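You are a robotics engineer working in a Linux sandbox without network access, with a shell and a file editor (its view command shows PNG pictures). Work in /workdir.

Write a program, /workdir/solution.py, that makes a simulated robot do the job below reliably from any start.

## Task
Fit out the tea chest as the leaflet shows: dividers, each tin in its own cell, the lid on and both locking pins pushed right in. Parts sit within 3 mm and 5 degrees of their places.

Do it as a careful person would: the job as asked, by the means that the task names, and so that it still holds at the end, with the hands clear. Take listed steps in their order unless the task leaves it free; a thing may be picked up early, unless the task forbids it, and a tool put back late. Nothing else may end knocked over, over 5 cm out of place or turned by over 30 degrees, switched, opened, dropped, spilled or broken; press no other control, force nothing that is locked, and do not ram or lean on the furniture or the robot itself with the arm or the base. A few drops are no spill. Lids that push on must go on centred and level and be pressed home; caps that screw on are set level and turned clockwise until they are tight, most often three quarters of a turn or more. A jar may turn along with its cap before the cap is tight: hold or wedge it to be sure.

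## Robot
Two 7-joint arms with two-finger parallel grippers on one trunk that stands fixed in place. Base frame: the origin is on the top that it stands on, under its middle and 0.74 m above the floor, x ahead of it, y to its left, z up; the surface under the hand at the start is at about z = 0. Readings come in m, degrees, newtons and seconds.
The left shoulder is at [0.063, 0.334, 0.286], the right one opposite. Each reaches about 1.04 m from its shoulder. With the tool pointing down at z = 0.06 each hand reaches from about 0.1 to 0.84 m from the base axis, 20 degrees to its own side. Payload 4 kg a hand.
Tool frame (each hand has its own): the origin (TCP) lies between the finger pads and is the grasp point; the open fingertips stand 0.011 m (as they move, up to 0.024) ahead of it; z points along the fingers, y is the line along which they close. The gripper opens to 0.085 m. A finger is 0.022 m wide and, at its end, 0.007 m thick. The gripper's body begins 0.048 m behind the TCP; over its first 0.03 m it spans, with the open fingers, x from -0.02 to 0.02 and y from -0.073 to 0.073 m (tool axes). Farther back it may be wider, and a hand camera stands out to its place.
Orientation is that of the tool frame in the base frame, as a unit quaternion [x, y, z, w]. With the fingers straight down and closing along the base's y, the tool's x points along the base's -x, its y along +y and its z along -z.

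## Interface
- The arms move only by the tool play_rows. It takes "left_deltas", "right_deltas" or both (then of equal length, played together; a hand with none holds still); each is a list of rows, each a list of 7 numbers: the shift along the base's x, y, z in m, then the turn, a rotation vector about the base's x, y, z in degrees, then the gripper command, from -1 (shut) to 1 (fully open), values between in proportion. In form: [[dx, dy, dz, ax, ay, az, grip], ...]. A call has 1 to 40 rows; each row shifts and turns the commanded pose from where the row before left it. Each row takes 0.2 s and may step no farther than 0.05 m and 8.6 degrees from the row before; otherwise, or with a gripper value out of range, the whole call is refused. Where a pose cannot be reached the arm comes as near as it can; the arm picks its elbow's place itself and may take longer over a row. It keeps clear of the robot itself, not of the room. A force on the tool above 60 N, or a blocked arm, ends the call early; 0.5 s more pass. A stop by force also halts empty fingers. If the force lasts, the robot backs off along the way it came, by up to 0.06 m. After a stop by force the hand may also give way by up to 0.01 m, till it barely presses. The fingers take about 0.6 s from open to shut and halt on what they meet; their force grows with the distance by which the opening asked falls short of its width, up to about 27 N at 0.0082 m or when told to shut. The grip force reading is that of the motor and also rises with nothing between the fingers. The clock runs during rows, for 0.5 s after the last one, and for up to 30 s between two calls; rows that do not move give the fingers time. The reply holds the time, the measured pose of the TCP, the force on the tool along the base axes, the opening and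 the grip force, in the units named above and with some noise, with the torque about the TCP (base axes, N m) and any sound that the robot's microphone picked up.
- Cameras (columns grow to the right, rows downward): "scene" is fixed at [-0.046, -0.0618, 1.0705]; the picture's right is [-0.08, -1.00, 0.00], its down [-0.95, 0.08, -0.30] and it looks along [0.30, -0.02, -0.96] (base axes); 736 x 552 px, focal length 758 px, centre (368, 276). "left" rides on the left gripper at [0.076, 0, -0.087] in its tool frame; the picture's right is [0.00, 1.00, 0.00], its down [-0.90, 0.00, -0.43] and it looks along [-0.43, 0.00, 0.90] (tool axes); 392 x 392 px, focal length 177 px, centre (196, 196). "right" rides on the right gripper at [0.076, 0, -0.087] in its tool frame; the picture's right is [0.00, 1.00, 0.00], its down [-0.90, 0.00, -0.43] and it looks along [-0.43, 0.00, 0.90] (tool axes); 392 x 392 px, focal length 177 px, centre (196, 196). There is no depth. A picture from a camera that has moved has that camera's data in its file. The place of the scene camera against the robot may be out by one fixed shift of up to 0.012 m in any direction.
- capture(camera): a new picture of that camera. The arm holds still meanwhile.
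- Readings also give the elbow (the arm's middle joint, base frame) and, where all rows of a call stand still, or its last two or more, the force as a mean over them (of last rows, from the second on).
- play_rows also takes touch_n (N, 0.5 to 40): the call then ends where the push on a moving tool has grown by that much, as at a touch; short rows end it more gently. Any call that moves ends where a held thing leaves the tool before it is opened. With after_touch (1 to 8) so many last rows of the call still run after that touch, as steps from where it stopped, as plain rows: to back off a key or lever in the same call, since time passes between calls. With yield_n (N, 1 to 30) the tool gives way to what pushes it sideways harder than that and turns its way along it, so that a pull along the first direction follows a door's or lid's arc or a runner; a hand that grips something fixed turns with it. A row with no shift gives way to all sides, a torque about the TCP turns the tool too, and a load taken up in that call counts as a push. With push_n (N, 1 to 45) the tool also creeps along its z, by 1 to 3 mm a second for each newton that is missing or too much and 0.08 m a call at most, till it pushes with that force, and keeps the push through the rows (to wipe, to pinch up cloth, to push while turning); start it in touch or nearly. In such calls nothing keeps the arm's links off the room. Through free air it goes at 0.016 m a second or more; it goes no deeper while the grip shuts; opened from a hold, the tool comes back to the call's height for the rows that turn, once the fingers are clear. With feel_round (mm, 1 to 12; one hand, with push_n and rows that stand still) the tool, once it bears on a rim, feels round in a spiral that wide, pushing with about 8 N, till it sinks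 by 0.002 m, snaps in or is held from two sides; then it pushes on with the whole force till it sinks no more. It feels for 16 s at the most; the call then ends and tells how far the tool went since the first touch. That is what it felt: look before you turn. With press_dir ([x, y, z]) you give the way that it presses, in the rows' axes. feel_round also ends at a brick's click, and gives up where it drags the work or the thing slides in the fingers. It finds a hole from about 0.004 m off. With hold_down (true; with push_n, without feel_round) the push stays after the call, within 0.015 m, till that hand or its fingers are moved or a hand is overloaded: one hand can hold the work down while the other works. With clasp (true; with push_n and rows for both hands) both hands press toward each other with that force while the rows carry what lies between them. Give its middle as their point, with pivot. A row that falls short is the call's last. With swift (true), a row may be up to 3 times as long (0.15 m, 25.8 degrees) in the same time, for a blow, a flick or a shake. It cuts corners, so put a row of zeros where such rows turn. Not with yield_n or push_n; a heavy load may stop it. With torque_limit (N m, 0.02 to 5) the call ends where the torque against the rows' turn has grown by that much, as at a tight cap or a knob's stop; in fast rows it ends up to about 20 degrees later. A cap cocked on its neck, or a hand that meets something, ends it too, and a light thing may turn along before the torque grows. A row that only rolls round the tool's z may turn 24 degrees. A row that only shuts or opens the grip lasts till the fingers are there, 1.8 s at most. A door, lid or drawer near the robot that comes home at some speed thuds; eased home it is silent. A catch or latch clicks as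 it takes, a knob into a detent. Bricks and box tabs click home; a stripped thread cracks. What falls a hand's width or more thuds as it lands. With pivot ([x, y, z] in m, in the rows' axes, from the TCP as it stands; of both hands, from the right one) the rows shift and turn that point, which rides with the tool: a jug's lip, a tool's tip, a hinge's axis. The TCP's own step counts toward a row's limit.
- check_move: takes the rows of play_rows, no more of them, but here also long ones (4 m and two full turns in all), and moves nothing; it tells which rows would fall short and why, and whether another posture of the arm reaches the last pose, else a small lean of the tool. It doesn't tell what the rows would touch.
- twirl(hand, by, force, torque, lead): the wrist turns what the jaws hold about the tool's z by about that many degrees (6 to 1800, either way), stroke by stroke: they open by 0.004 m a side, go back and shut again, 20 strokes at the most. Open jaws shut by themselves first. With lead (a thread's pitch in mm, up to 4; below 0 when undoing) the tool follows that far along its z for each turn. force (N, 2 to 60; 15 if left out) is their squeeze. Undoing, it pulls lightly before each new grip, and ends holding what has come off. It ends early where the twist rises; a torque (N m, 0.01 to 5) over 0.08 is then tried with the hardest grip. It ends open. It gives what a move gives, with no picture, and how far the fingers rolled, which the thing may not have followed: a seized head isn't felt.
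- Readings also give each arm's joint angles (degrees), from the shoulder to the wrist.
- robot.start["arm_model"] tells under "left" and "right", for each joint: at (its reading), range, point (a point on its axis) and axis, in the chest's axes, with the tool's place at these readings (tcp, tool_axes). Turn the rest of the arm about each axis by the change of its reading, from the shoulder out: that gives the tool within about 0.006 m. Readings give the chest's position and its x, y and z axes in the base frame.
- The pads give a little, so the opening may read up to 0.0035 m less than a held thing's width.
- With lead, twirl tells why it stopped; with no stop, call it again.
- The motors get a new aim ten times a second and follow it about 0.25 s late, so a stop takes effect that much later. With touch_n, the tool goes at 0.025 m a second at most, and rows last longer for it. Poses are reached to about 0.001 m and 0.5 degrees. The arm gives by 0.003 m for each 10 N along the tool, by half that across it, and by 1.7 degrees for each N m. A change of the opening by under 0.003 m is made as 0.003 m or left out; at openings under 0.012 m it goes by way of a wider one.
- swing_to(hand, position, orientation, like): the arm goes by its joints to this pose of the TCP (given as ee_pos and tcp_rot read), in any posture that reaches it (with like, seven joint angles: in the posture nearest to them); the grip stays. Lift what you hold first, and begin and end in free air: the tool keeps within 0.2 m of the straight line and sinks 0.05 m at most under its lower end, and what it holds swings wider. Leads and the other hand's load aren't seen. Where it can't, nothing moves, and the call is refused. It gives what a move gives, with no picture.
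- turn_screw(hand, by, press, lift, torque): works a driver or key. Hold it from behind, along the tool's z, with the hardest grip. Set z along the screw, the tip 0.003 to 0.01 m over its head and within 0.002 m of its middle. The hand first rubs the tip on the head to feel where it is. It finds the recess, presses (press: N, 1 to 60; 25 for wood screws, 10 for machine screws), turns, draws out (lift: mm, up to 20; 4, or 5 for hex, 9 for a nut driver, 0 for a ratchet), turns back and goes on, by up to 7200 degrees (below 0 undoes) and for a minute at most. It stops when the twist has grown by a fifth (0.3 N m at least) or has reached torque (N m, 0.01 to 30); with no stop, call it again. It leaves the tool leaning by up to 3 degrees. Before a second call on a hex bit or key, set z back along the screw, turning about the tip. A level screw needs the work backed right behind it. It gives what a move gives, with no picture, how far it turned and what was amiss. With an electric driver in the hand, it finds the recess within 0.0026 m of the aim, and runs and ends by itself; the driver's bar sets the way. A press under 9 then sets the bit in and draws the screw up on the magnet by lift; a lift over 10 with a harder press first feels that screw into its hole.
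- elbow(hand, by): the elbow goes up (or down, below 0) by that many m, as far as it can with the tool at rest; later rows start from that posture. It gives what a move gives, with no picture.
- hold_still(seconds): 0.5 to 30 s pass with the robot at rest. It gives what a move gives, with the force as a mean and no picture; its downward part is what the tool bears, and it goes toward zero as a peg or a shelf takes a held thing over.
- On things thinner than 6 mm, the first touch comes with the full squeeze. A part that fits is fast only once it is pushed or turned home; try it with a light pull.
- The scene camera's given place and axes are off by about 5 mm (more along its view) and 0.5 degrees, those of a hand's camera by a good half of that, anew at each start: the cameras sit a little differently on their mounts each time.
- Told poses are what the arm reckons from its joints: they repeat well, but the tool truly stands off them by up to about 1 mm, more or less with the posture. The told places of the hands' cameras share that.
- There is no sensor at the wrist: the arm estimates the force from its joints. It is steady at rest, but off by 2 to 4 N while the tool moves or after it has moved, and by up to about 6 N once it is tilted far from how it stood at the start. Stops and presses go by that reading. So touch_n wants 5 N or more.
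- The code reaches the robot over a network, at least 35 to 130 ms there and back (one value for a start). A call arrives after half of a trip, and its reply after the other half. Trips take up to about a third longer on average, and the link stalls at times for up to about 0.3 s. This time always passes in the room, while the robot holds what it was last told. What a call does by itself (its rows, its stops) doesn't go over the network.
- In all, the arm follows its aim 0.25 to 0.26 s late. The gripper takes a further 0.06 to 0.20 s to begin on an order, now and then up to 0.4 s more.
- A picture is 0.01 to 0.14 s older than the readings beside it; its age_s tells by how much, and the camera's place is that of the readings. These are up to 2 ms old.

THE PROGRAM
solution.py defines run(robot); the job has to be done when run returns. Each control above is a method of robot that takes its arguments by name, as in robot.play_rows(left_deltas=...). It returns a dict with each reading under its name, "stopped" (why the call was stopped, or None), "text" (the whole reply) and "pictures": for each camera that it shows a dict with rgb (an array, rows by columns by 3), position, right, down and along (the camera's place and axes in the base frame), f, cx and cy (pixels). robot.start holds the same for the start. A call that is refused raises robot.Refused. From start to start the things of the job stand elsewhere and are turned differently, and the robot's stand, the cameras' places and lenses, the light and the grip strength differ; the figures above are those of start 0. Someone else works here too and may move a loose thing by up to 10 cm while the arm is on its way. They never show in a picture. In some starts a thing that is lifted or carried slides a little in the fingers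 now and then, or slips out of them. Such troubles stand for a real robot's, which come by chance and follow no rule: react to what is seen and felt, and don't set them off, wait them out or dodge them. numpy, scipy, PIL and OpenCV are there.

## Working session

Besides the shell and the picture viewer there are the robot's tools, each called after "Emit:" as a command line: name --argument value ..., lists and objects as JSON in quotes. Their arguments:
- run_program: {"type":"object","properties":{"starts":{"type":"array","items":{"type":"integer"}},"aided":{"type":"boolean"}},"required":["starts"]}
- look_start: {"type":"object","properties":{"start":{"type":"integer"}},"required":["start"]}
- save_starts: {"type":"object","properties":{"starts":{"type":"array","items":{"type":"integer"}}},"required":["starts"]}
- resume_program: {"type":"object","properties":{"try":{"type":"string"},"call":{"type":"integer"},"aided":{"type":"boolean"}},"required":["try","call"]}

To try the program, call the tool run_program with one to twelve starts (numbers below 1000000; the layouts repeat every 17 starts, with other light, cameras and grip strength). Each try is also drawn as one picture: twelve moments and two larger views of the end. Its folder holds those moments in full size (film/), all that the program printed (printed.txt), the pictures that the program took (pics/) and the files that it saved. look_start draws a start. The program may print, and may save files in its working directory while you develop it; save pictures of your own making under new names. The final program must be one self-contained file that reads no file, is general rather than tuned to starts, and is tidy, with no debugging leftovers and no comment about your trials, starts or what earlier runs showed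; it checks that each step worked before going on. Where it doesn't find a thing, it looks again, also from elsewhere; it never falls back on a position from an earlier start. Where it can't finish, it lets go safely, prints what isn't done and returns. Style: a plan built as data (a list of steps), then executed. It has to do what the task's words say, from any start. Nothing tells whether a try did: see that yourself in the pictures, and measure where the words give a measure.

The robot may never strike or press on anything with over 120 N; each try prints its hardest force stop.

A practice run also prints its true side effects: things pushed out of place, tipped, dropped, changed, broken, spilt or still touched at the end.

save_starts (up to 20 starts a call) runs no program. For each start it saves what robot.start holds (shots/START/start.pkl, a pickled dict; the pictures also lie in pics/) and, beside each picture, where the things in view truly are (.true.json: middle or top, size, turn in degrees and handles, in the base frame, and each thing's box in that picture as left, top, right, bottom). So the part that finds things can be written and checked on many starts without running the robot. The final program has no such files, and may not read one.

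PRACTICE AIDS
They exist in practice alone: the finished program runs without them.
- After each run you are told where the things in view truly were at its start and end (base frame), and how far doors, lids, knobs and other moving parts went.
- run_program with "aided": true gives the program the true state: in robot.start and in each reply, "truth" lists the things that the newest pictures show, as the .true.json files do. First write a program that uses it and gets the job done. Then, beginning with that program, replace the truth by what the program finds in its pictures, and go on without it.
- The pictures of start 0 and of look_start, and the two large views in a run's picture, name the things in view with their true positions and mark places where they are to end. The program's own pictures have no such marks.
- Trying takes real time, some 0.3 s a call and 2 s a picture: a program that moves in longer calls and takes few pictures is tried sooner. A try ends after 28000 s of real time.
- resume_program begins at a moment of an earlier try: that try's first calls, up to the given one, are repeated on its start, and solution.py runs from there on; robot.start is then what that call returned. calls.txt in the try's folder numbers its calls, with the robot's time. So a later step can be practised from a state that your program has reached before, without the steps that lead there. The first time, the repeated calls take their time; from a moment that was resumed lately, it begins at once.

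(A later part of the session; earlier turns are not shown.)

```bash
cd /workdir && cat src/h_bench.py
```

```text
# ---------------------------------------------------------------- looking at the bench

# The room as seen from the chest, and the areas in which the two things at the back of the table are sought.
WALLS = [block((400, -900, -100), (600, 900, 1500)), block((-900, -800, -100), (900, -595, 1500))]
OFF_THE_TABLE = [block((-1500, -900, -100), (-385, 1500, 0)), block((-1500, 590, -100), (900, 1500, 0))]
WORK_AREA = np.array([(-0.37, -0.57), (0.33, 0.58)])
LEAFLET_AREA = np.array([(0.165, -0.13), (0.22, 0.17)])
STAND_AREA = np.array([(0.22, -0.49), (0.35, -0.3)])
CLUTTER = block((-2, -2, -1), (2, 2, CLUTTER_TOP), 1)
TABLE = block((-2, -2, -1), (2, 2, 0), 1)
MAT_TOP = MAT_HEIGHT * MM
PLATE = patch(14, [(-78.5, z) for z in (16, 19, 22)], -EY)[:, :3] @ turn(EZ, 90)

BEARINGS = np.array([EZ] + [turn(EZ, azimuth) @ turn(EY, slant) @ EZ for slant in (18, 35, 50, 65)
                            for azimuth in range(0, 360, 30)])
SPOTS = np.array([(0, -0.25), (0.4, -0.2), (-0.4, -0.2), (0, -0.55), (0, 0.05)])
SPOT_COSTS = np.array([0, 0.3, 0.3, 0.3, 0.3])
CAMERA_TURNS = np.array([[[aimed(-bearing) @ turn(EZ, roll) @ aimed([*spot, 1]).T for roll in range(0, 360, 30)]
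                          for spot in SPOTS] for bearing in BEARINGS])


def degrees_from(direction):
    return np.degrees(np.arccos(np.clip(BEARINGS @ unit(direction), -1, 1)))


def unlike(views, point):
    """A cost for each bearing that is close to one of these views."""
    return sum((np.maximum(0, 48 - degrees_from(view.bearing(point))) / 8 for view in views), np.zeros(len(BEARINGS)))


def edge_on(part, views):
    """A cost for each bearing that shows a flat part by its edge, or by the same face as one of these views."""
    normal = part.T[:3, :3] @ part.kind.face
    facing = BEARINGS @ normal
    shown = [facing * (view.bearing(part.middle) @ normal) > 0 for view in views]
    return 8 * np.maximum(0, 0.4 - np.abs(facing)) + 2 * np.sum(shown, 0)


def doubt(points, decoys):
    """Halves the credit of each point for every time that a closer look found nothing there."""
    return 0.5 ** sum(np.linalg.norm((points - decoy)[..., :2], axis=-1) < 0.03 for decoy in decoys)


def grid(lo, hi, step):
    x, y = np.meshgrid(*(np.arange(a, b, step) for a, b in zip(lo, hi)))
    return np.c_[x.ravel(), y.ravel(), np.zeros(x.size)]


class Bench:
    """The arms, their cameras and what they have seen."""

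    def __init__(self, robot):
        self.robot = robot
        readings = {key: value for key, value in robot.start.items() if key.startswith(HANDS)}
        self.arms = [Arm(robot, name, readings) for name in HANDS]
        self.cameras = {arm: Camera(inv(arm.T) @ told_pose(robot.start["pictures"][arm.name])) for arm in self.arms}
        self.chest = Part(Step("chest", THE_CHEST, "walnut", np.eye(4)))
        self.parts = [Part(step) for step in PLAN]
        self.lid = next(part for part in self.parts if part.kind is THE_LID)
        self.furniture = [block((450, -900, 0), (900, 900, 280))]
        self.backdrop, self.bystanders, self.fixtures, self.mats = [], [], [], []
        self.area = np.array([(0.0, -0.6), (0.6, 0.6)])
        self.lifted = set()  # the colours of parts that may have fallen on top of something
        self.surveys = 0

    def other(self, arm):
        return self.arms[1 - self.arms.index(arm)]

    def by_distance(self, point):
        return sorted(self.arms, key=lambda arm: abs(arm.chain.shoulder[1] - point[1]))

    def things(self, *left_out):
        return [box for part in [self.chest, *self.parts] if part not in left_out for box in part.boxes]

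    def walls(self, arm, parked=False):
        """All that an arm's links must miss; the other arm counts as it stands, or as parked."""
        other = self.other(arm)
        return self.furniture + MAST + other.body(other.parked if parked else other.q, other.gap)

    # ---- getting about

    def travel(self, arm, q):
        held = [part for part in self.parts if part.carrier is arm]
        return arm.travel(q, self.walls(arm), self.things(*held) + [CLUTTER])

    def park(self, arm):
        """Takes an arm out of the way; where there is no route, it first goes back the way it came."""
        if np.abs(arm.q - arm.parked).max() < 8:
            return
        arm.rise()
        for earlier in arm.trail[::-1]:
            if self.travel(arm, arm.parked):
                return
            self.travel(arm, earlier)
        raise Setback(f"the {arm.name} arm finds no way out")

    def capture(self, arm):
        picture = self.robot.capture(camera=arm.name)["pictures"][arm.name]
        other = self.other(arm)
        blockers = self.backdrop + MAST + other.body(other.q, other.gap) + arm.links(arm.q)
        return View(picture, self.cameras[arm], arm.T, arm.gap, blockers)

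    def look(self, arm, point, reach, costs, subject=None, spot_costs=SPOT_COSTS):
        """Pictures a point from about so far, along the cheapest clear bearing. None if the arm cannot."""
        if arm.opening < FULL_GAP:
            arm.rise()
            arm.set_gap(FULL_GAP)
        walls, things = self.walls(arm), self.things(subject)
        eyes = point + np.multiply.outer(reach * np.array([1, 1.3]), BEARINGS)
        marks = point + np.vstack([np.zeros(3), CORNERS[1::2] * 12 * MM])
        marks = np.broadcast_to(marks[:, None, None], (len(marks), *eyes.shape))
        costs = costs + 5 * hidden(marks, eyes, walls + arm.column + things).mean(0) + np.array([[0], [0.8]])
        poses = pose(eyes[:, :, None, None], CAMERA_TURNS) @ inv(self.cameras[arm].mount)
        costs = (costs[..., None, None] + spot_costs[:, None]).repeat(poses.shape[3], -1).ravel()
        poses = poses.reshape(-1, 4, 4)
        costs = costs + tilt(poses) / 45 + apart(arm.T, poses)[1] / 250
        costs[lowest(poses, arm.balls()[::4]) < CRUISE] = np.inf
        order = np.argsort(costs)[:np.isfinite(costs).sum()]
        for batch in np.array_split(order, 1 + len(order) // 250)[:8]:
            q, awkward = arm.postures(poses[batch, None], walls)
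            total = costs[batch] + awkward + arm.effort(q)
            clear = (i for i in np.argsort(total)[:np.isfinite(total).sum()]
                     if room_for(poses[batch[i]], arm.balls(), walls + things + arm.column) > 0.018)
            for i in islice(clear, 4):
                if self.travel(arm, arm.chain.settle(q[i], poses[batch[i]])[0]):
                    return self.capture(arm)
        return None

    def screened(self, part, reach):
        """A cost for each bearing from which other things hide some of a part."""
        box, eyes = part.boxes[0], part.middle + reach * BEARINGS
        corners = np.broadcast_to(apply(box.T, 0.9 * CORNERS * box.half)[:, None], (len(CORNERS), *eyes.shape))
        return 4 * hidden(corners, eyes, self.things(part)).mean(0)

    def look_with_either(self, arms, point, reach, costs, subject=None):
        for arm in arms:
            self.park(self.other(arm))
            view = self.look(arm, point, reach, costs, subject)
            if view:
                return view
        return None

    # ---- telling things in pictures

    def sights(self, part, views):
        return [Sight(view, part.colour, self.things(part)) for view in views]

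    def seeds(self, part, sights, area, count, decoys):
        """The likeliest places of a part's middle, each with the height of what it would lie on."""
        girth = part.shape.girth
        ground = table = grid(*area, np.clip(0.6 * girth, 4 * MM, 15 * MM))
        for below, top in ((self.chest, CHEST_RIM - 4), (self.lid, LID_HEIGHT)):
            if part.colour in self.lifted and below is not part and below.boxes:
                over = distance(Box(below.T, np.array([0.1, 0.115, 1])), table) < 0
                ground = np.vstack([ground, table[over] + (below.T[2, 3] + top * MM) * EZ])
        points = np.vstack([ground + height * EZ for height in part.kind.heights])
        free = least_distance(self.things(part) + self.backdrop + MAST, points) > min(0.7 * girth, 0.012)
        points = np.c_[points, np.tile(ground[:, 2], len(part.kind.heights))][free]
        if part.colour == "white":
            scores = votes(sights, [dark_print(sight) for sight in sights], points[:, :3], 0.6 * girth)
        else:
            scores = votes(sights, [sight.likeness for sight in sights], points[:, :3], girth)
        return peaks(points, scores * doubt(points[:, :3], decoys), max(1.7 * girth, 0.02), count)

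    def merit(self, part, found, sights):
        """How well a fit is borne out by its edges, its colour and its print."""
        merit = found.support * np.sqrt(filled(part.shape, found.T, sights))
        if part.kind is TEA_TIN:
            merit *= min(1.0, (0.25 if part.colour == "white" else 0.6) + 2 * abs(lettering(found.T, sights)))
        return merit

    def rested(self, part, found, sights):
        """A fit set square on what lies under it, unless the pictures clearly speak against that."""
        shape = part.shape
        T = settled(shape, found.T, max(9, part.kind.slack))
        surface = apply(T, np.vstack([shape.edges.points, shape.hull[:, :3]]))
        foot = surface[surface[:, 2] < surface[:, 2].min() + 0.2 * MM]
        foot = np.c_[0.8 * foot + 0.2 * foot.mean(0), np.zeros(len(foot))]
        drops = np.arange(-4, 7, 0.2) * MM
        free = room_for(raised(np.eye(4), -drops), foot, self.things(part) + self.fixtures + self.mats + [TABLE]) > 0
        if np.abs(T[2, :3]).max() < 0.9999 or free.all() or not free[0]:
            return found
        poses = scattered(raised(T, -drops[free.argmin()]), 2 * MM)
        level = fit(shape, poses, sights, SEARCH[3:], prior_along(T[:3, :3], FLAT))[0]
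        return level if weight(level) > 0.75 * weight(found) - 15 else found

    def refine(self, part, poses, sights):
        """The best fit that grows from some poses, or None if it is another part or clashes with one."""
        shape, kind = part.shape, part.kind
        stages = SEARCH[2:] if kind is LOCKING_PIN else SEARCH
        first = fit(shape, poses, sights, stages, kind.freedom)[0]
        poses = first.T @ kind.lookalikes
        found = max(first, fit(shape, poses, sights, SEARCH[2:], kind.freedom)[0], key=weight)
        if kind.rival and weight(fit(kind.rival, poses, sights, SEARCH[2:], kind.freedom)[0]) > weight(found):
            return None
        if kind.racked_height:
            racked = fit(shape, scattered(levelled(found.T, kind.racked_height), shape.girth / 2), sights, SEARCH[2:], FLAT)[0]
            found = racked if weight(racked) > 0.7 * weight(found) else found
        found = self.rested(part, found, sights)
        T = found.T
        if kind.way_up and kind.way_up(T, sights) < 0:
            T = T @ pose(R=turn(EX, 180))
        core = apply(T, shape.core)
        room = least_distance(self.things(part) + MAST, core), least_distance(self.bystanders, core * (1, 1, 0))
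        if np.min(room) < -1 * MM:
            return None
        return found._replace(T=settled(shape, T, kind.slack))

    def recognise(self, part, views, area, count, least, decoys=()):
        """Seeks a part in an area of the table. Its pose, or None if nothing has the least merit."""
        sights = self.sights(part, views)
        as_it_came = part.kind.holder and not self.fixtures
        shape = part.shape._replace(rests=part.shape.rests[:1]) if as_it_came else part.shape
        starts = [guesses(shape, seed, seed[3]) for seed in self.seeds(part, sights, area, count, decoys)]
        if part.boxes:
            starts.insert(0, np.vstack([part.T[None], guesses(shape, part.middle, 0.0)]))
        best = None
        for poses in starts:
            found = self.refine(part, poses, sights)
            if not found:
                continue
            enough = min(1.0, found.seen / (24000 * part.shape.girth))
            merit = self.merit(part, found, sights) * enough * doubt(found.T[:3, 3], decoys)
            if merit > least:
                best, least = found.T, merit
            if best is not None and least > SURE:
                break
        return best

    def around(self, part):
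        return np.clip(part.middle[:2] + [[-0.15], [0.15]], *self.area)

    def track(self, part, views, stages=POLISH, freedom=LOOSE):
        """Fits a part where it is believed to be. Returns the fit and its merit."""
        sights = self.sights(part, views)
        found = fit(part.shape, part.T, sights, stages, np.minimum(freedom, part.kind.freedom))[0]
        return found, self.merit(part, found, sights)

    def measure(self, part, views):
        """Corrects what is believed of a part by a little."""
        found = self.rested(part, self.track(part, views)[0], self.sights(part, views))
        part.believe(settled(part.shape, found.T, part.kind.slack), part.carrier)

    # ---- the chest

    def find_chest(self):
        """Finds the chest from high up, and with it the walls and the room that the leaflet may take."""
        for arm in self.arms:
            x, _, z = arm.T[:3, 3]
            arm.shift(max(0, 0.36 - z) * EZ, step=0.04)
            arm.shift(min(0, 0.4 - x) * EX, step=0.04)
        views = [self.capture(arm) for arm in self.arms]
        for y in (0, 0.15, -0.15, 0.35, -0.35):
            point = np.array([0.27, y, 0.03])
            view = self.look_with_either(self.by_distance(point), point, 0.42, degrees_from(EZ) / 10)
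            views = views[-3:] + [view] if view else views
            T = self.recognise(self.chest, views, self.area, 4, 0.2)
            if T is not None:
                break
        else:
            raise Setback("the chest is nowhere to be seen")
        self.chest.believe(levelled(nearest(T @ CHEST.symmetries, np.eye(4)), 0))
        origin = pose(self.chest.T[:3, 3])
        self.area = WORK_AREA + origin[:2, 3]
        self.furniture = moved(origin, WALLS)
        for y in LEAFLET_AREA[:, 1]:
            self.furniture += moved(origin @ pose((LEAFLET_AREA[0, 0], y, 0)), LEAFLET.solids)

    def circle_chest(self, arm, start):
        """Views from all round the chest, which show it in different parts of the picture."""
        views = []
        for i, azimuth in enumerate(range(start, start + 360, 45)):
            bearing = turn(EZ, arm.side * azimuth) @ turn(EY, (18, 40)[i % 2]) @ EZ
            spot_costs = 2.0 * (np.arange(len(SPOTS)) != (1, 0, 2, 3)[i % 4])
            views.append(self.look(arm, self.chest.middle, 0.21, degrees_from(bearing) / 12, self.chest, spot_costs))
        return [view for view in views if view]

    def calibrate(self, arm):
        """Learns how a camera sits on its hand from views all round the chest, and finds the chest's front."""
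        self.park(self.other(arm))
        for start in (0, 30, 60):
            self.cameras[arm].correction = np.eye(4)
            views = self.circle_chest(arm, start)
            if len(views) > 3:
                self.follow_chest(views[-2:])
                T, support = calibrate(self.cameras[arm], CHEST, self.chest.T, self.sights(self.chest, views))
                if support > 0.3:
                    break
        else:
            raise Setback("the views of the chest do not agree")
        ways = levelled(T, 0) @ CHEST.symmetries
        brass = [colour_share("brass", apply(T, PLATE), -T[:3, 0], views) for T in ways]
        self.chest.believe(ways[int(brass[1] > brass[0] + 0.4)])
        return views

    def follow_chest(self, views):
        """Brings the chest's place up to date, if these views show enough of it."""
        chest, lid = self.chest, self.lid
        shape, own = (SHUT_CHEST, [chest, lid]) if lid.carrier is chest else (CHEST, [chest])
        sights = [Sight(view, chest.colour, self.things(*own)) for view in views]
        found = fit(shape, chest.T, sights, SEARCH[3:], FLAT)[0]
        if found.seen < 150:
            return
        shifted = fit(shape, scattered(chest.T, 4 * MM), sights, SEARCH[3:], FLAT)[0]
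        if weight(shifted) > 1.25 * max(weight(found), 20):
            found = shifted
        if found.support < 0.2:
            turns = [turn(EZ, heading(chest.T) + yaw) for yaw in range(-45, 46, 15)]
            others = self.things(chest, *[part for part in self.parts if part.carrier is chest])
            found = fit(shape, pose(grid(*self.around(chest), 0.025)[:, None], turns),
                        [Sight(view, chest.colour, others) for view in views], SEARCH, FLAT)[0]
        if found.support > 0.2:
            chest.believe(levelled(found.T, 0))

    # ---- what stands about

    def find_level(self, shape, colour, area, yaws, views):
        """Seeks a large thing that stands flat on the table. Its boxes, or none."""
        poses = pose(grid(*area, 0.022)[:, None], [turn(EZ, yaw) for yaw in yaws])
        found = fit(shape, poses, [Sight(view, colour, self.things()) for view in views], SEARCH, FLAT)[0]
        return moved(found.T, shape.solids) if found.support > 0.18 else []

    def find_bystander(self, shape, colour, area, views):
        """Finds a thing at the back of the table, with more views from other sides until it shows."""
        area = area + self.chest.T[:2, 3]
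        middle = np.r_[area.mean(0), 0.03]
        for azimuth in (180, 130, 230):
            costs = degrees_from(turn(EZ, azimuth) @ turn(EY, 35) @ EZ) / 15
            views = views + [self.look_with_either(self.by_distance(middle), middle, 0.28, costs)]
            boxes = self.find_level(shape, colour, area, (-10, 0, 10), [view for view in views if view])
            if boxes:
                return boxes
        return []

    def find_furniture(self, views):
        """Finds the leaflet and the cruet stand, and with them all that is not to be searched."""
        origin = pose(self.chest.T[:3, 3])
        stand = self.find_bystander(CRUET_STAND, "white", STAND_AREA, views)
        leaflet = self.find_bystander(LEAFLET, "walnut", LEAFLET_AREA, views)
        if leaflet:
            self.furniture = moved(origin, WALLS) + leaflet[:1]
        feet = [Box(pose(arm.chain.shoulder * (1, 1, 0)), np.array([0.06, 0.06, 0.004])) for arm in self.arms]
        self.bystanders = leaflet[1:] + stand
        self.backdrop = self.furniture + self.bystanders + moved(origin, OFF_THE_TABLE) + feet

    def find_mats(self, views):
        """The mats on either side of the chest, as boxes."""
        points = grid(*self.area, 0.015) + MAT_TOP * EZ
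        green = points[shown_share(points, [Sight(view, "mat", self.things()) for view in views]) > 0.5]
        mats = []
        for side in (1, -1):
            own = green[side * (green[:, 1] - self.chest.T[1, 3]) > 0, :2]
            if len(own) > 40:
                middle = np.percentile(own, (3, 97), axis=0).mean(0)
                mats += self.find_level(MAT, "mat", (middle - 0.044, middle + 0.05), range(0, 180, 15), views)
        return mats

    # ---- the loose parts

    def survey(self, wanted=None, known=None):
        """Looks over the whole table, each time from other places, and seeks the loose parts anew."""
        (x0, y0), (x1, y1) = self.area
        bearing = turn(EZ, 130 * self.surveys) @ turn(EY, 25 * bool(self.surveys)) @ EZ
        self.surveys += 1
        views = []
        for arm in self.arms:
            self.park(self.other(arm))
            for along, out in ((0.65, 0.2), (0.65, 0.62), (0.45, 0.75), (0.25, 0.62), (0.25, 0.2)):
                point = np.array([x0 + along * (x1 - x0), (y0 + y1 + arm.side * out * (y1 - y0)) / 2, 0.03])
                views.append(self.look(arm, point, 0.31, degrees_from(bearing) / 15))
        views = [view for view in views if view]
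        self.follow_chest(views)
        loose = {part: part.T for part in self.parts if part.carrier is None and part is not known}
        for part in loose:
            part.believe(None)
        for part in sorted(loose, key=lambda part: (part.colour in ("white", "ivory"), -part.shape.girth)):
            count, least = (24, 0.06) if part is wanted else (14, 0.11)
            part.believe(loose[part])
            part.believe(self.recognise(part, views, self.area, count, least, part.decoys))
        self.mats = self.find_mats(views) or self.mats

    def take_stock(self):
        """Finds the chest and the parts, and notes the racks and cradles in which these stand."""
        self.find_chest()
        self.find_furniture([view for arm in self.arms for view in self.calibrate(arm)])
        while self.surveys < 3 and not all(part.boxes for part in self.parts):
            self.survey()
        self.fixtures = self.bystanders + [box for part in self.parts if part.boxes for box in
                                           moved(levelled(part.T, part.kind.racked_height), part.kind.holder)]

    def openness(self, part, points):
        """The ground under some points, how far that is from a mat's edge, and how far from other things."""
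        outside = least_distance([Box(mat.T, mat.half + EZ) for mat in self.mats], points)
        ground = points * (1, 1, 0) + np.outer(outside < 0, MAT_TOP * EZ)
        others = self.things(part) + self.fixtures + self.backdrop + MAST
        return ground, np.abs(outside), least_distance(others, ground + 0.015 * EZ)

    def locate(self, part):
        """Looks at a part from near by, until views from different sides agree. Returns those views."""
        views = []
        for _ in range(10):
            if not part.boxes:
                self.survey(part)
                views = []
                if not part.boxes:
                    raise Setback("it is nowhere to be seen")
            middle = part.middle
            reach = 0.15 + 0.7 * np.abs(part.shape.hull[:, :2]).max() + 0.02 * (part.kind is TEA_TIN)
            costs = unlike(views, middle) + edge_on(part, views[-1:]) + self.screened(part, reach)
            if part.kind is TEA_TIN and len(views) > 1:
                costs += np.minimum(*(degrees_from(s * part.T[:3, 2]) for s in (1, -1))) / 20
            view = self.look_with_either(self.by_distance(middle), middle, reach, costs, part)
            views = views[-2:] + [view] if view else views
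            if view and len(views) < 2:
                continue
            if view and np.linalg.norm(middle - self.chest.middle) < 0.16:
                self.follow_chest(views)
            T = self.recognise(part, views, self.around(part), 4, 0.15) if view else None
            if T is None:
                if len(views) > 2 or not view:
                    part.decoys.append(middle)
                    part.believe(None)
                continue
            part.believe(T)
            views = [view for view in views if self.bears_out(view, part)] if self.bears_out(views[-1], part) else []
            if np.linalg.norm(part.middle - middle) < 0.04 and self.enough(part, views):
                self.refresh(part, views)
                return views
        raise Setback("no two views of it agree")

    def enough(self, part, views):
        """Whether views that agree on a part are enough: three are, and two if they show it clearly."""
        if len(views) != 2:
            return len(views) > 2
        if part.kind is TEA_TIN:
            return lettering(part.T, self.sights(part, views)) > 0.12
        return self.track(part, views)[1] > 0.25

    def bears_out(self, view, part, if_hidden=False):
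        found, merit = self.track(part, [view], POLISH[2:], HARDLY_TURNED)
        if found.seen < 5000 * part.shape.girth and merit < 0.09:
            return if_hidden
        shift = apply(found.T, part.shape.middle) - part.middle
        return merit > 0.09 and np.linalg.norm(np.cross(shift, view.bearing(part.middle))) < 4 * MM

    def refresh(self, subject, views):
        """Checks that the neighbours of a part still are where they were."""
        for part in self.parts:
            if part is subject or part.carrier or not part.boxes or np.linalg.norm(part.middle - subject.middle) > 0.2:
                continue
            found, merit = self.track(part, views)
            if merit < 0.13 and found.seen > 100:
                T = self.recognise(part, views, self.around(part), 3, 0.17)
                part.believe(part.T if T is None else T)
```

```bash
cd /workdir && cat src/i_choose.py
```

```text
# ---------------------------------------------------------------- choosing arm, grip and goal

# A target at home is in the chest's frame. With an onward move, the target is where the other hand takes over.
# With an opening of zero the part is not lifted but dragged to the target.
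Move = namedtuple("Move", "cost arm grip opening target home drop onward", defaults=(0.0, None))
Option = namedtuple("Option", "cost q size", defaults=(np.inf, None, 0.0))
APPROACH = 0.04
LET_GO = 10 * MM
SELF_CLEARANCE = 9 * MM
MEETING_POINTS = ((0.3, 0, 0.18), (0.36, 0, 0.22))


def cheapest(moves):
    return min((move for move in moves if np.isfinite(move.cost)), key=lambda move: move.cost, default=None)


def to_cruise(T, balls, least=0.0):
    return raised(T, max(least, CRUISE - lowest(T, balls)))


def load_balls(part, held):
    """A part that is held at a pose, as balls in the tool frame."""
    return np.c_[apply(held, part.shape.hull[:, :3]), part.shape.hull[:, 3]]


def with_load(part, held, gap):
    return np.vstack([hand_balls(gap), load_balls(part, held)])


def pick_track(part, T, grip, opening):
    """Tool poses for a part at T: over it, just short of it, at it, and with it lifted."""
    grasp = T @ grip.T
    near = grasp @ pose(-APPROACH * EZ)
    return np.array([to_cruise(near, hand_balls(opening)), near, grasp,
                     to_cruise(grasp, with_load(part, inv(grip.T), grip.width), 0.06)])


def backing(T):
    """A tool pose and the one to which the hand backs away from it."""
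    return T @ pose(np.outer([0, -0.06], EZ))


def way_out(part, target, home):
    return target[:3, :3] @ part.kind.way_out if home else EZ


def place_track(part, held, width, target, home):
    """Tool poses with a part in the hand: over its target, ready for the last stroke, and there."""
    goal = target @ inv(held)
    ready = pose(way_out(part, target, home) * part.kind.stroke) @ goal
    return np.array([to_cruise(ready, with_load(part, held, width)), ready, goal])


def rough_grips(part):
    """Grips from above that suit a part's outline as it lies, whatever its faces. They serve to move it aside.

    A grip that is not square to the part turns it as the fingers shut, which is harmless only with a pin.
    """
    surface = apply(part.T, part.shape.edges.points) / MM
    closings = [(unit(axis * (1, 1, 0)), 0) for axis in part.T[:3, :3].T if abs(axis[2]) < 0.72]
    if part.kind is LOCKING_PIN:
        closings += [(turn(EZ, yaw) @ closings[0][0], 2) for yaw in (30, 60, -30, -60)]
    grips = []
    for (closing, cost), offset, lean in product(closings, np.linspace(-1, 1, 9), (0, 12, -12, 25, -25, 40, -40)):
        along, approach = np.cross(closing, EZ), leaning(closing, lean)
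        centre = part.middle / MM + offset * (np.ptp(surface @ along) / 2 + 2) * along
        x, y, z = np.array([np.cross(closing, approach), closing, approach]) @ (surface - centre).T
        y, z = y[np.abs(x) < 11], z[np.abs(x) < 11]
        if len(y) > 3 and 4 < np.ptp(y) < 70:
            tip, width = centre + closing * (y.min() + y.max()) / 2 + approach * min(z.max(), 8), np.ptp(y)
            for grip in pinches(tip, closing, approach, width, cost + width / 25 + 1.5 * abs(offset), True, width - 3):
                T = raised(grip.T, max(0, (surface[:, 2].min() + 1) * MM - lowest(grip.T, hand_balls(grip.width))))
                if between_pads(apply(inv(T), surface * MM), grip.width) > grip.width - 1.2 * MM:
                    grips.append(grip._replace(T=inv(part.T) @ T))
    return grips


def between_pads(points, gap):
    """How wide the stretch of some points in the tool frame is that lies well inside the pads."""
    across = points[(np.abs(points[:, 0]) < 9.2 * MM) & (points[:, 2] < fingertip(gap) - 1.8 * MM), 1]
    return np.ptp(across) if len(across) else 0.0


def drag_track(T, shift):
    """Poses of the shut fingers as they come down to T and then slide along."""
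    return np.array([to_cruise(T, hand_balls(0), 0.05), *pose(np.outer(np.linspace(0, 1, 6), shift)) @ T])


def meeting_poses(giver, first, second):
    """Poses of a part in the air between the arms at which each of two grips leans toward its own arm."""
    if abs(first.T[:3, 2] @ second.T[:3, 2]) > 0.95:
        return []
    sides = [(0, giver.side, 1), (0, -giver.side, 1)]
    R = Rotation.align_vectors(sides, [-first.T[:3, 2], -second.T[:3, 2]])[0].as_matrix()
    return [pose(point, turn(EZ, yaw) @ R) for point in MEETING_POINTS for yaw in (0, 30, -30)]


class Chooser:
    """Weighs the ways of taking one part as it lies now.

    Grips that have failed count against it. With a squeeze, the fingers may come that much nearer to racks and mats.
    """

    def __init__(self, bench, part, failed=(), squeeze=0.0):
        self.bench, self.part, self.failed = bench, part, failed
        self.fixtures, self.mats = ([Box(box.T, box.half - (squeeze, squeeze, 0)) for box in boxes]
                                    for boxes in (bench.fixtures, bench.mats))
        self.walls = {arm: bench.walls(arm, parked=True) for arm in bench.arms}
        self.picks = {}

    @staticmethod
    def follow(arm, track, gap, walls):
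        """How awkward a track is for an arm, and the posture to begin it in."""
        q, cost = arm.postures(track[None], walls)
        room = room_for(track, hand_balls(gap), walls + arm.column).min() if np.isfinite(cost[0]) else 0
        return Option(cost[0] + max(0, 0.02 - room) / 0.006, q[0]) if room > SELF_CLEARANCE else Option()

    def picking(self, arm, grip):
        """The option of taking the part so; its size is the opening to come with."""
        key = arm, grip.T.tobytes()
        if key not in self.picks:
            option = self.weigh_pick(arm, grip)
            self.picks[key] = option._replace(cost=option.cost + self.penalty(arm, grip))
        return self.picks[key]

    def penalty(self, arm, grip):
        """A cost that grows fast with the failures of a like grip, by either hand and either way round."""
        either_way = self.part.T @ grip.T @ pose(R=[LEVEL, HALF_TURN])
        misses = [apart(either_way, tried) for _, tried in self.failed]
        alike = sum(length.min() < 0.008 and angle.min() < 14 for length, angle in misses)
        return 1.2 * alike ** 2 + 0.6 * sum(used is arm for used, _ in self.failed)

    def weigh_pick(self, arm, grip):
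        part, options = self.part, [Option()]
        for i, extra in enumerate(part.kind.openings):
            opening = min(grip.width + extra, FULL_GAP)
            room = self.finger_room(grip, opening)
            if room > 2 * MM:
                cost, q, _ = self.follow(arm, pick_track(part, part.T, grip, opening), opening, self.walls[arm])
                options.append(Option(cost + 0.3 * i + max(0, 7 * MM - room) / (3 * MM), q, opening))
                if room > 7 * MM:
                    break
        return min(options, key=lambda option: option.cost)

    def finger_room(self, grip, opening):
        """The least clearance of the hand as it comes to the part, shuts on it and lifts it."""
        bench, part = self.bench, self.part
        grasp, shut = part.T @ grip.T, hand_balls(grip.width)
        others = bench.things(*[other for other in bench.parts if other.name == part.name])
        if grip.by_feel:
            grasp, ground = raised(grasp, 1.8 * MM), others + self.fixtures + self.mats + [TABLE]
            if min(room_for(grasp, balls, ground) for balls in (shut, hand_balls(opening))) < 2 * MM:
                return 0.0
        elif lowest(grasp, shut) < MAT_TOP + MM:
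            return 0.0
        coming = room_for(grasp @ pose(np.outer([0, -0.012, -0.025, -0.04], EZ)), hand_balls(opening),
                          others + part.boxes + self.fixtures)
        return min(coming.min(), room_for(raised(grasp, np.array([0.015, 0.035])), shut, others).min() + 3 * MM)

    def placing(self, arm, grip, target, home):
        """The option of setting the part down so; its size is how far above the goal the fingers have room to open."""
        part = self.part
        target = self.bench.chest.T @ target if home else target
        track = place_track(part, inv(grip.T), grip.width, target, home)
        kept_up = linkage_balls(round(grip.width / MM)) if grip.by_feel else hand_balls(grip.width)
        if not home and lowest(track[2], kept_up) < MAT_TOP + MM:
            return Option()
        cost, q, _ = self.follow(arm, track, grip.width + LET_GO, self.walls[arm])
        if np.isfinite(cost):
            things = self.bench.things(part)
            for drop in np.arange(0, 23 if home and part.kind is TEA_TIN else 1, 2) * MM:
                poses = pose(np.outer(drop + np.array([0, 0.012, 0.03]), way_out(part, target, home))) @ track[2]
                if all(room_for(poses, hand_balls(gap), things).min() > MM for gap in (grip.width + LET_GO, grip.width)):
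                    return Option(cost + (drop > 0) + drop / (6 * MM), q, drop)
        return Option()

    def lean_costs(self, grips, targets, home):
        """What it costs that the fingers lean: for each grip as it is taken, and at each target."""
        tools = np.array([grip.T for grip in grips])
        taken = tilt(self.part.T @ tools)
        placed = tilt((self.bench.chest.T @ targets if home else targets)[None] @ tools[:, None])
        return (np.where(taken > 78, np.inf, [grip.cost for grip in grips] + (taken / 40) ** 2 + taken / 100),
                np.where(placed > (35 if home else 78), np.inf, (placed / (20 if home else 45)) ** 2 + placed / 100))

    def best(self, grips, targets, costs, home):
        """The cheapest move to any of the targets, or None."""
        if not (len(grips) and len(targets)):
            return None
        taken, placed = self.lean_costs(grips, targets, home)
        bounds, best = taken[:, None] + placed + costs, None
        for i, j in zip(*np.unravel_index(np.argsort(bounds, None)[:np.isfinite(bounds).sum()], bounds.shape)):
            if best and bounds[i, j] + (0.8 if home else 2.0) > best.cost:
                break
            for arm in self.bench.arms:
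                pick = self.picking(arm, grips[i])
                place = self.placing(arm, grips[i], targets[j], home) if np.isfinite(pick.cost) else Option()
                if np.isfinite(place.cost):
                    cost = bounds[i, j] + pick.cost + place.cost + 0.4 * arm.effort(place.q, pick.q)
                    if not best or cost < best.cost:
                        best = Move(cost, arm, grips[i], pick.size, targets[j], home, place.size)
        return best

    # ---- by way of the table

    def spare_spots(self):
        """Free flat spots near the chest that both arms reach well, the best first."""
        bench, part = self.bench, self.part
        spots, to_edge, room = bench.openness(part, grid(*bench.area, 0.015))
        room = np.where(to_edge > 0.048, room - np.abs(part.shape.hull[:, :2]).max(), 0)
        reach = np.array([np.linalg.norm((spots - arm.chain.shoulder)[:, :2], axis=1) for arm in bench.arms])
        scores = (4 + 15 * np.minimum(room, 0.05) - 3 * np.abs(np.clip(reach, 0.34, 0.65) - reach).sum(0)
                  - 2 * np.linalg.norm(spots - bench.chest.middle, axis=1))
        return peaks(spots, np.where((room > 0.012) & (spots[:, 0] > 0.05), scores, 0), 0.08, 6)

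    def places(self, rests):
        """Poses of the part on the spare spots, turned every way."""
        rests = raised(rests, -lowest(rests, self.part.shape.hull))
        return np.array([pose(spot, turn(EZ, yaw)) @ rest
                         for spot in self.spare_spots() for yaw in range(0, 360, 45) for rest in rests])

    def refuge(self):
        """Where the hand that holds the part can set it down with the fingers about straight down; or None."""
        part, arm = self.part, self.part.carrier
        square = settled(part.shape, pose(R=downward(0)) @ part.local, 55)
        grip = Grip(inv(part.local), arm.gap, 0, True, 0)
        move = cheapest(Move(self.placing(arm, grip, T, False).cost + i / 40, arm, grip, arm.gap, T, False)
                        for i, T in enumerate(self.places(pose(R=[square[:3, :3]]))))
        return move.target if move else None

    def aside(self, grips, rests, most=np.inf):
        """The cheapest move to a spare spot, counting how hard it would be to take the part from there."""
        places = self.places(rests)
        return self.best(grips, places, np.minimum([self.regrip_cost(T) for T in places], most), False)

    def regrip_cost(self, T):
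        """The cost of taking the part from a pose, by a grip from which it can then be set upright."""
        part = copy(self.part)
        part.believe(T)
        later = Chooser(self.bench, part)
        grips = sorted(part.kind.grips, key=lambda grip: grip.cost)
        tools = np.array([grip.T for grip in grips])
        worst = np.maximum(tilt(T @ tools), tilt(tools))
        return min(later.picking(arm, grips[i]).cost for i in np.flatnonzero(worst < worst.min() + 1)[:2]
                   for arm in self.bench.arms)

    def upright_aside(self):
        return self.aside(self.part.kind.grips, self.part.shape.rests[:1])

    def lying_aside(self):
        shape = self.part.shape
        lying = [rest @ way for rest in shape.rests if abs(rest[2, 2]) < 0.01 for way in shape.symmetries]
        return self.aside(self.part.kind.grips, np.array(lying)) if self.part.kind is TEA_TIN else None

    def roughly_aside(self):
        """Aside as the part lies; but a pin that stands on its head is set down aslant, to fall on its side."""
        part = self.part
        on_its_head = part.kind is LOCKING_PIN and abs(part.T[2, 0]) > 0.7
        return self.aside(rough_grips(part), pose(R=[turn(EY, 35) if on_its_head else part.T[:3, :3]]), 3)

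    def hemmed_in(self, shifts):
        """A cost for how little room the part would leave the fingers and the arms after each shift."""
        ends = apply(self.part.T, np.outer([-0.052, 0.052], EX)) + shifts[:, None]
        _, to_edge, room = self.bench.openness(self.part, ends.reshape(-1, 3))
        lack = np.maximum(0, 0.055 - np.minimum(to_edge + 5 * MM, room)).reshape(-1, 2)
        return 150 * lack.min(1) + 40 * lack.max(1) + 25 * np.maximum(0, 0.15 - ends[..., 0].mean(1))

    def slides(self):
        """Shifts that leave the part less hemmed in, with their costs, the best first.

        It may brush along other things, but must part from a rack, which it could hook and pull along.
        """
        bench, part = self.bench, self.part
        obstacles = bench.things(part) + bench.mats + bench.backdrop + MAST
        surface = np.c_[apply(part.T, part.shape.edges.points) + 2 * MM * EZ, np.zeros(len(part.shape.edges.points))]
        lengths = np.arange(1, 51) * 6 * MM
        least = min(0.0, room_for(np.eye(4), surface, obstacles)) - 2 * MM
        off_rack = np.minimum(3 * MM, room_for(np.eye(4), surface, bench.fixtures) - MM + lengths / 4)
        shifts = [np.zeros(3)]
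        for angle in np.r_[heading(bench.chest.T) + np.arange(0, 360, 10), heading(part.T) + np.array([0, 180])]:
            way = np.outer(lengths, turn(EZ, angle) @ EX)
            free = (room_for(pose(way), surface, obstacles) > least) & (room_for(pose(way), surface, bench.fixtures) > off_rack)
            shifts += list(way[np.minimum.accumulate(free)][2::3])
        hemmed = self.hemmed_in(np.array(shifts))
        costs = hemmed + 8 * np.linalg.norm(shifts, axis=1)
        return [(costs[i], shifts[i]) for i in np.argsort(costs) if hemmed[i] < hemmed[0] - 0.3]

    def dragging(self):
        """The cheapest way to slide a flat part into the open under the shut fingertips, or None."""
        bench, part = self.bench, self.part
        things, moves = bench.things(part) + bench.fixtures, []
        for cost, shift in self.slides()[:36:2]:
            cost += 6 * part.T[2, 2] ** 2
            for along, yaw, lean in product((0, -0.035, 0.035), range(0, 360, 45), (0, 15)):
                R = downward(heading(part.T) + yaw) @ turn(EY, -lean)
                T = pose(apply(part.T, along * EX) - fingertip(0) * R[:, 2], R)
                track = drag_track(raised(T, (3 + lean / 5) * MM), shift)
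                if room_for(track, hand_balls(0), things).min() > 3 * MM:
                    grip = Grip(inv(part.T) @ track[1], 0.0, cost + 30 * abs(along) + lean / 15, True, 0.0)
                    moves += [Move(grip.cost + self.follow(arm, track, 0, self.walls[arm]).cost + self.penalty(arm, grip),
                                   arm, grip, 0.0, pose(shift) @ part.T, False) for arm in bench.arms]
            if cheapest(moves):
                break
        return cheapest(moves)

    # ---- by way of the other hand

    def by_handover(self, targets):
        """The cheapest way for one hand to take the part and offer it to the other, which fits it. Or None."""
        kind, moves = self.part.kind, []
        taken = self.lean_costs(kind.passing_grips, targets, True)[0]
        placed = self.lean_costs(kind.grips, targets, True)[1]
        for giver in self.bench.arms:
            taker, firsts, seconds = self.bench.other(giver), [], []
            for i in np.flatnonzero(np.isfinite(taken)):
                pick = self.picking(giver, kind.passing_grips[i])
                firsts.append(Move(taken[i] + pick.cost, giver, kind.passing_grips[i], pick.size, None, False))
            for i, j in np.argwhere(np.isfinite(placed)):
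                grip = kind.grips[i]
                cost = grip.cost + placed[i, j] + self.placing(taker, grip, targets[j], True).cost
                seconds.append(Move(cost, taker, grip, grip.width + kind.openings[0], targets[j], True))
            for first, second in product(*(sorted(some, key=lambda move: move.cost)[:4] for some in (firsts, seconds))):
                if np.isfinite(first.cost + second.cost):
                    moves += [first._replace(cost=self.meeting_cost(first, second, T), target=T, onward=second)
                              for T in meeting_poses(giver, first.grip, second.grip)]
        return cheapest(moves)

    def meeting_cost(self, first, second, T):
        giving = self.follow(first.arm, backing(T @ first.grip.T), first.opening, self.walls[first.arm])
        if not np.isfinite(giving.cost):
            return np.inf
        walls = self.bench.furniture + MAST + first.arm.body(giving.q, first.opening)
        taking = self.follow(second.arm, pick_track(self.part, T, second.grip, second.opening)[:3], second.opening, walls)
        return first.cost + giving.cost + taking.cost + second.cost

    def choose(self):
        """Straight into the chest if that is sound; else by a change of grip. None if no grip reaches it."""
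        kind = self.part.kind
        targets = self.part.place @ kind.shape.symmetries
        ways = [(0, lambda: self.best(kind.grips, targets, 0, True)),
                (3, lambda: self.by_handover(targets) if kind.passing_grips else self.upright_aside()),
                (7, self.dragging if kind.passing_grips else self.lying_aside), (9, self.roughly_aside)]
        best, least = None, np.inf
        for detour, way in ways:
            move = way() if least > detour + 4.5 else None
            if move and move.cost + detour < least:
                best, least = move, move.cost + detour
        return best
```

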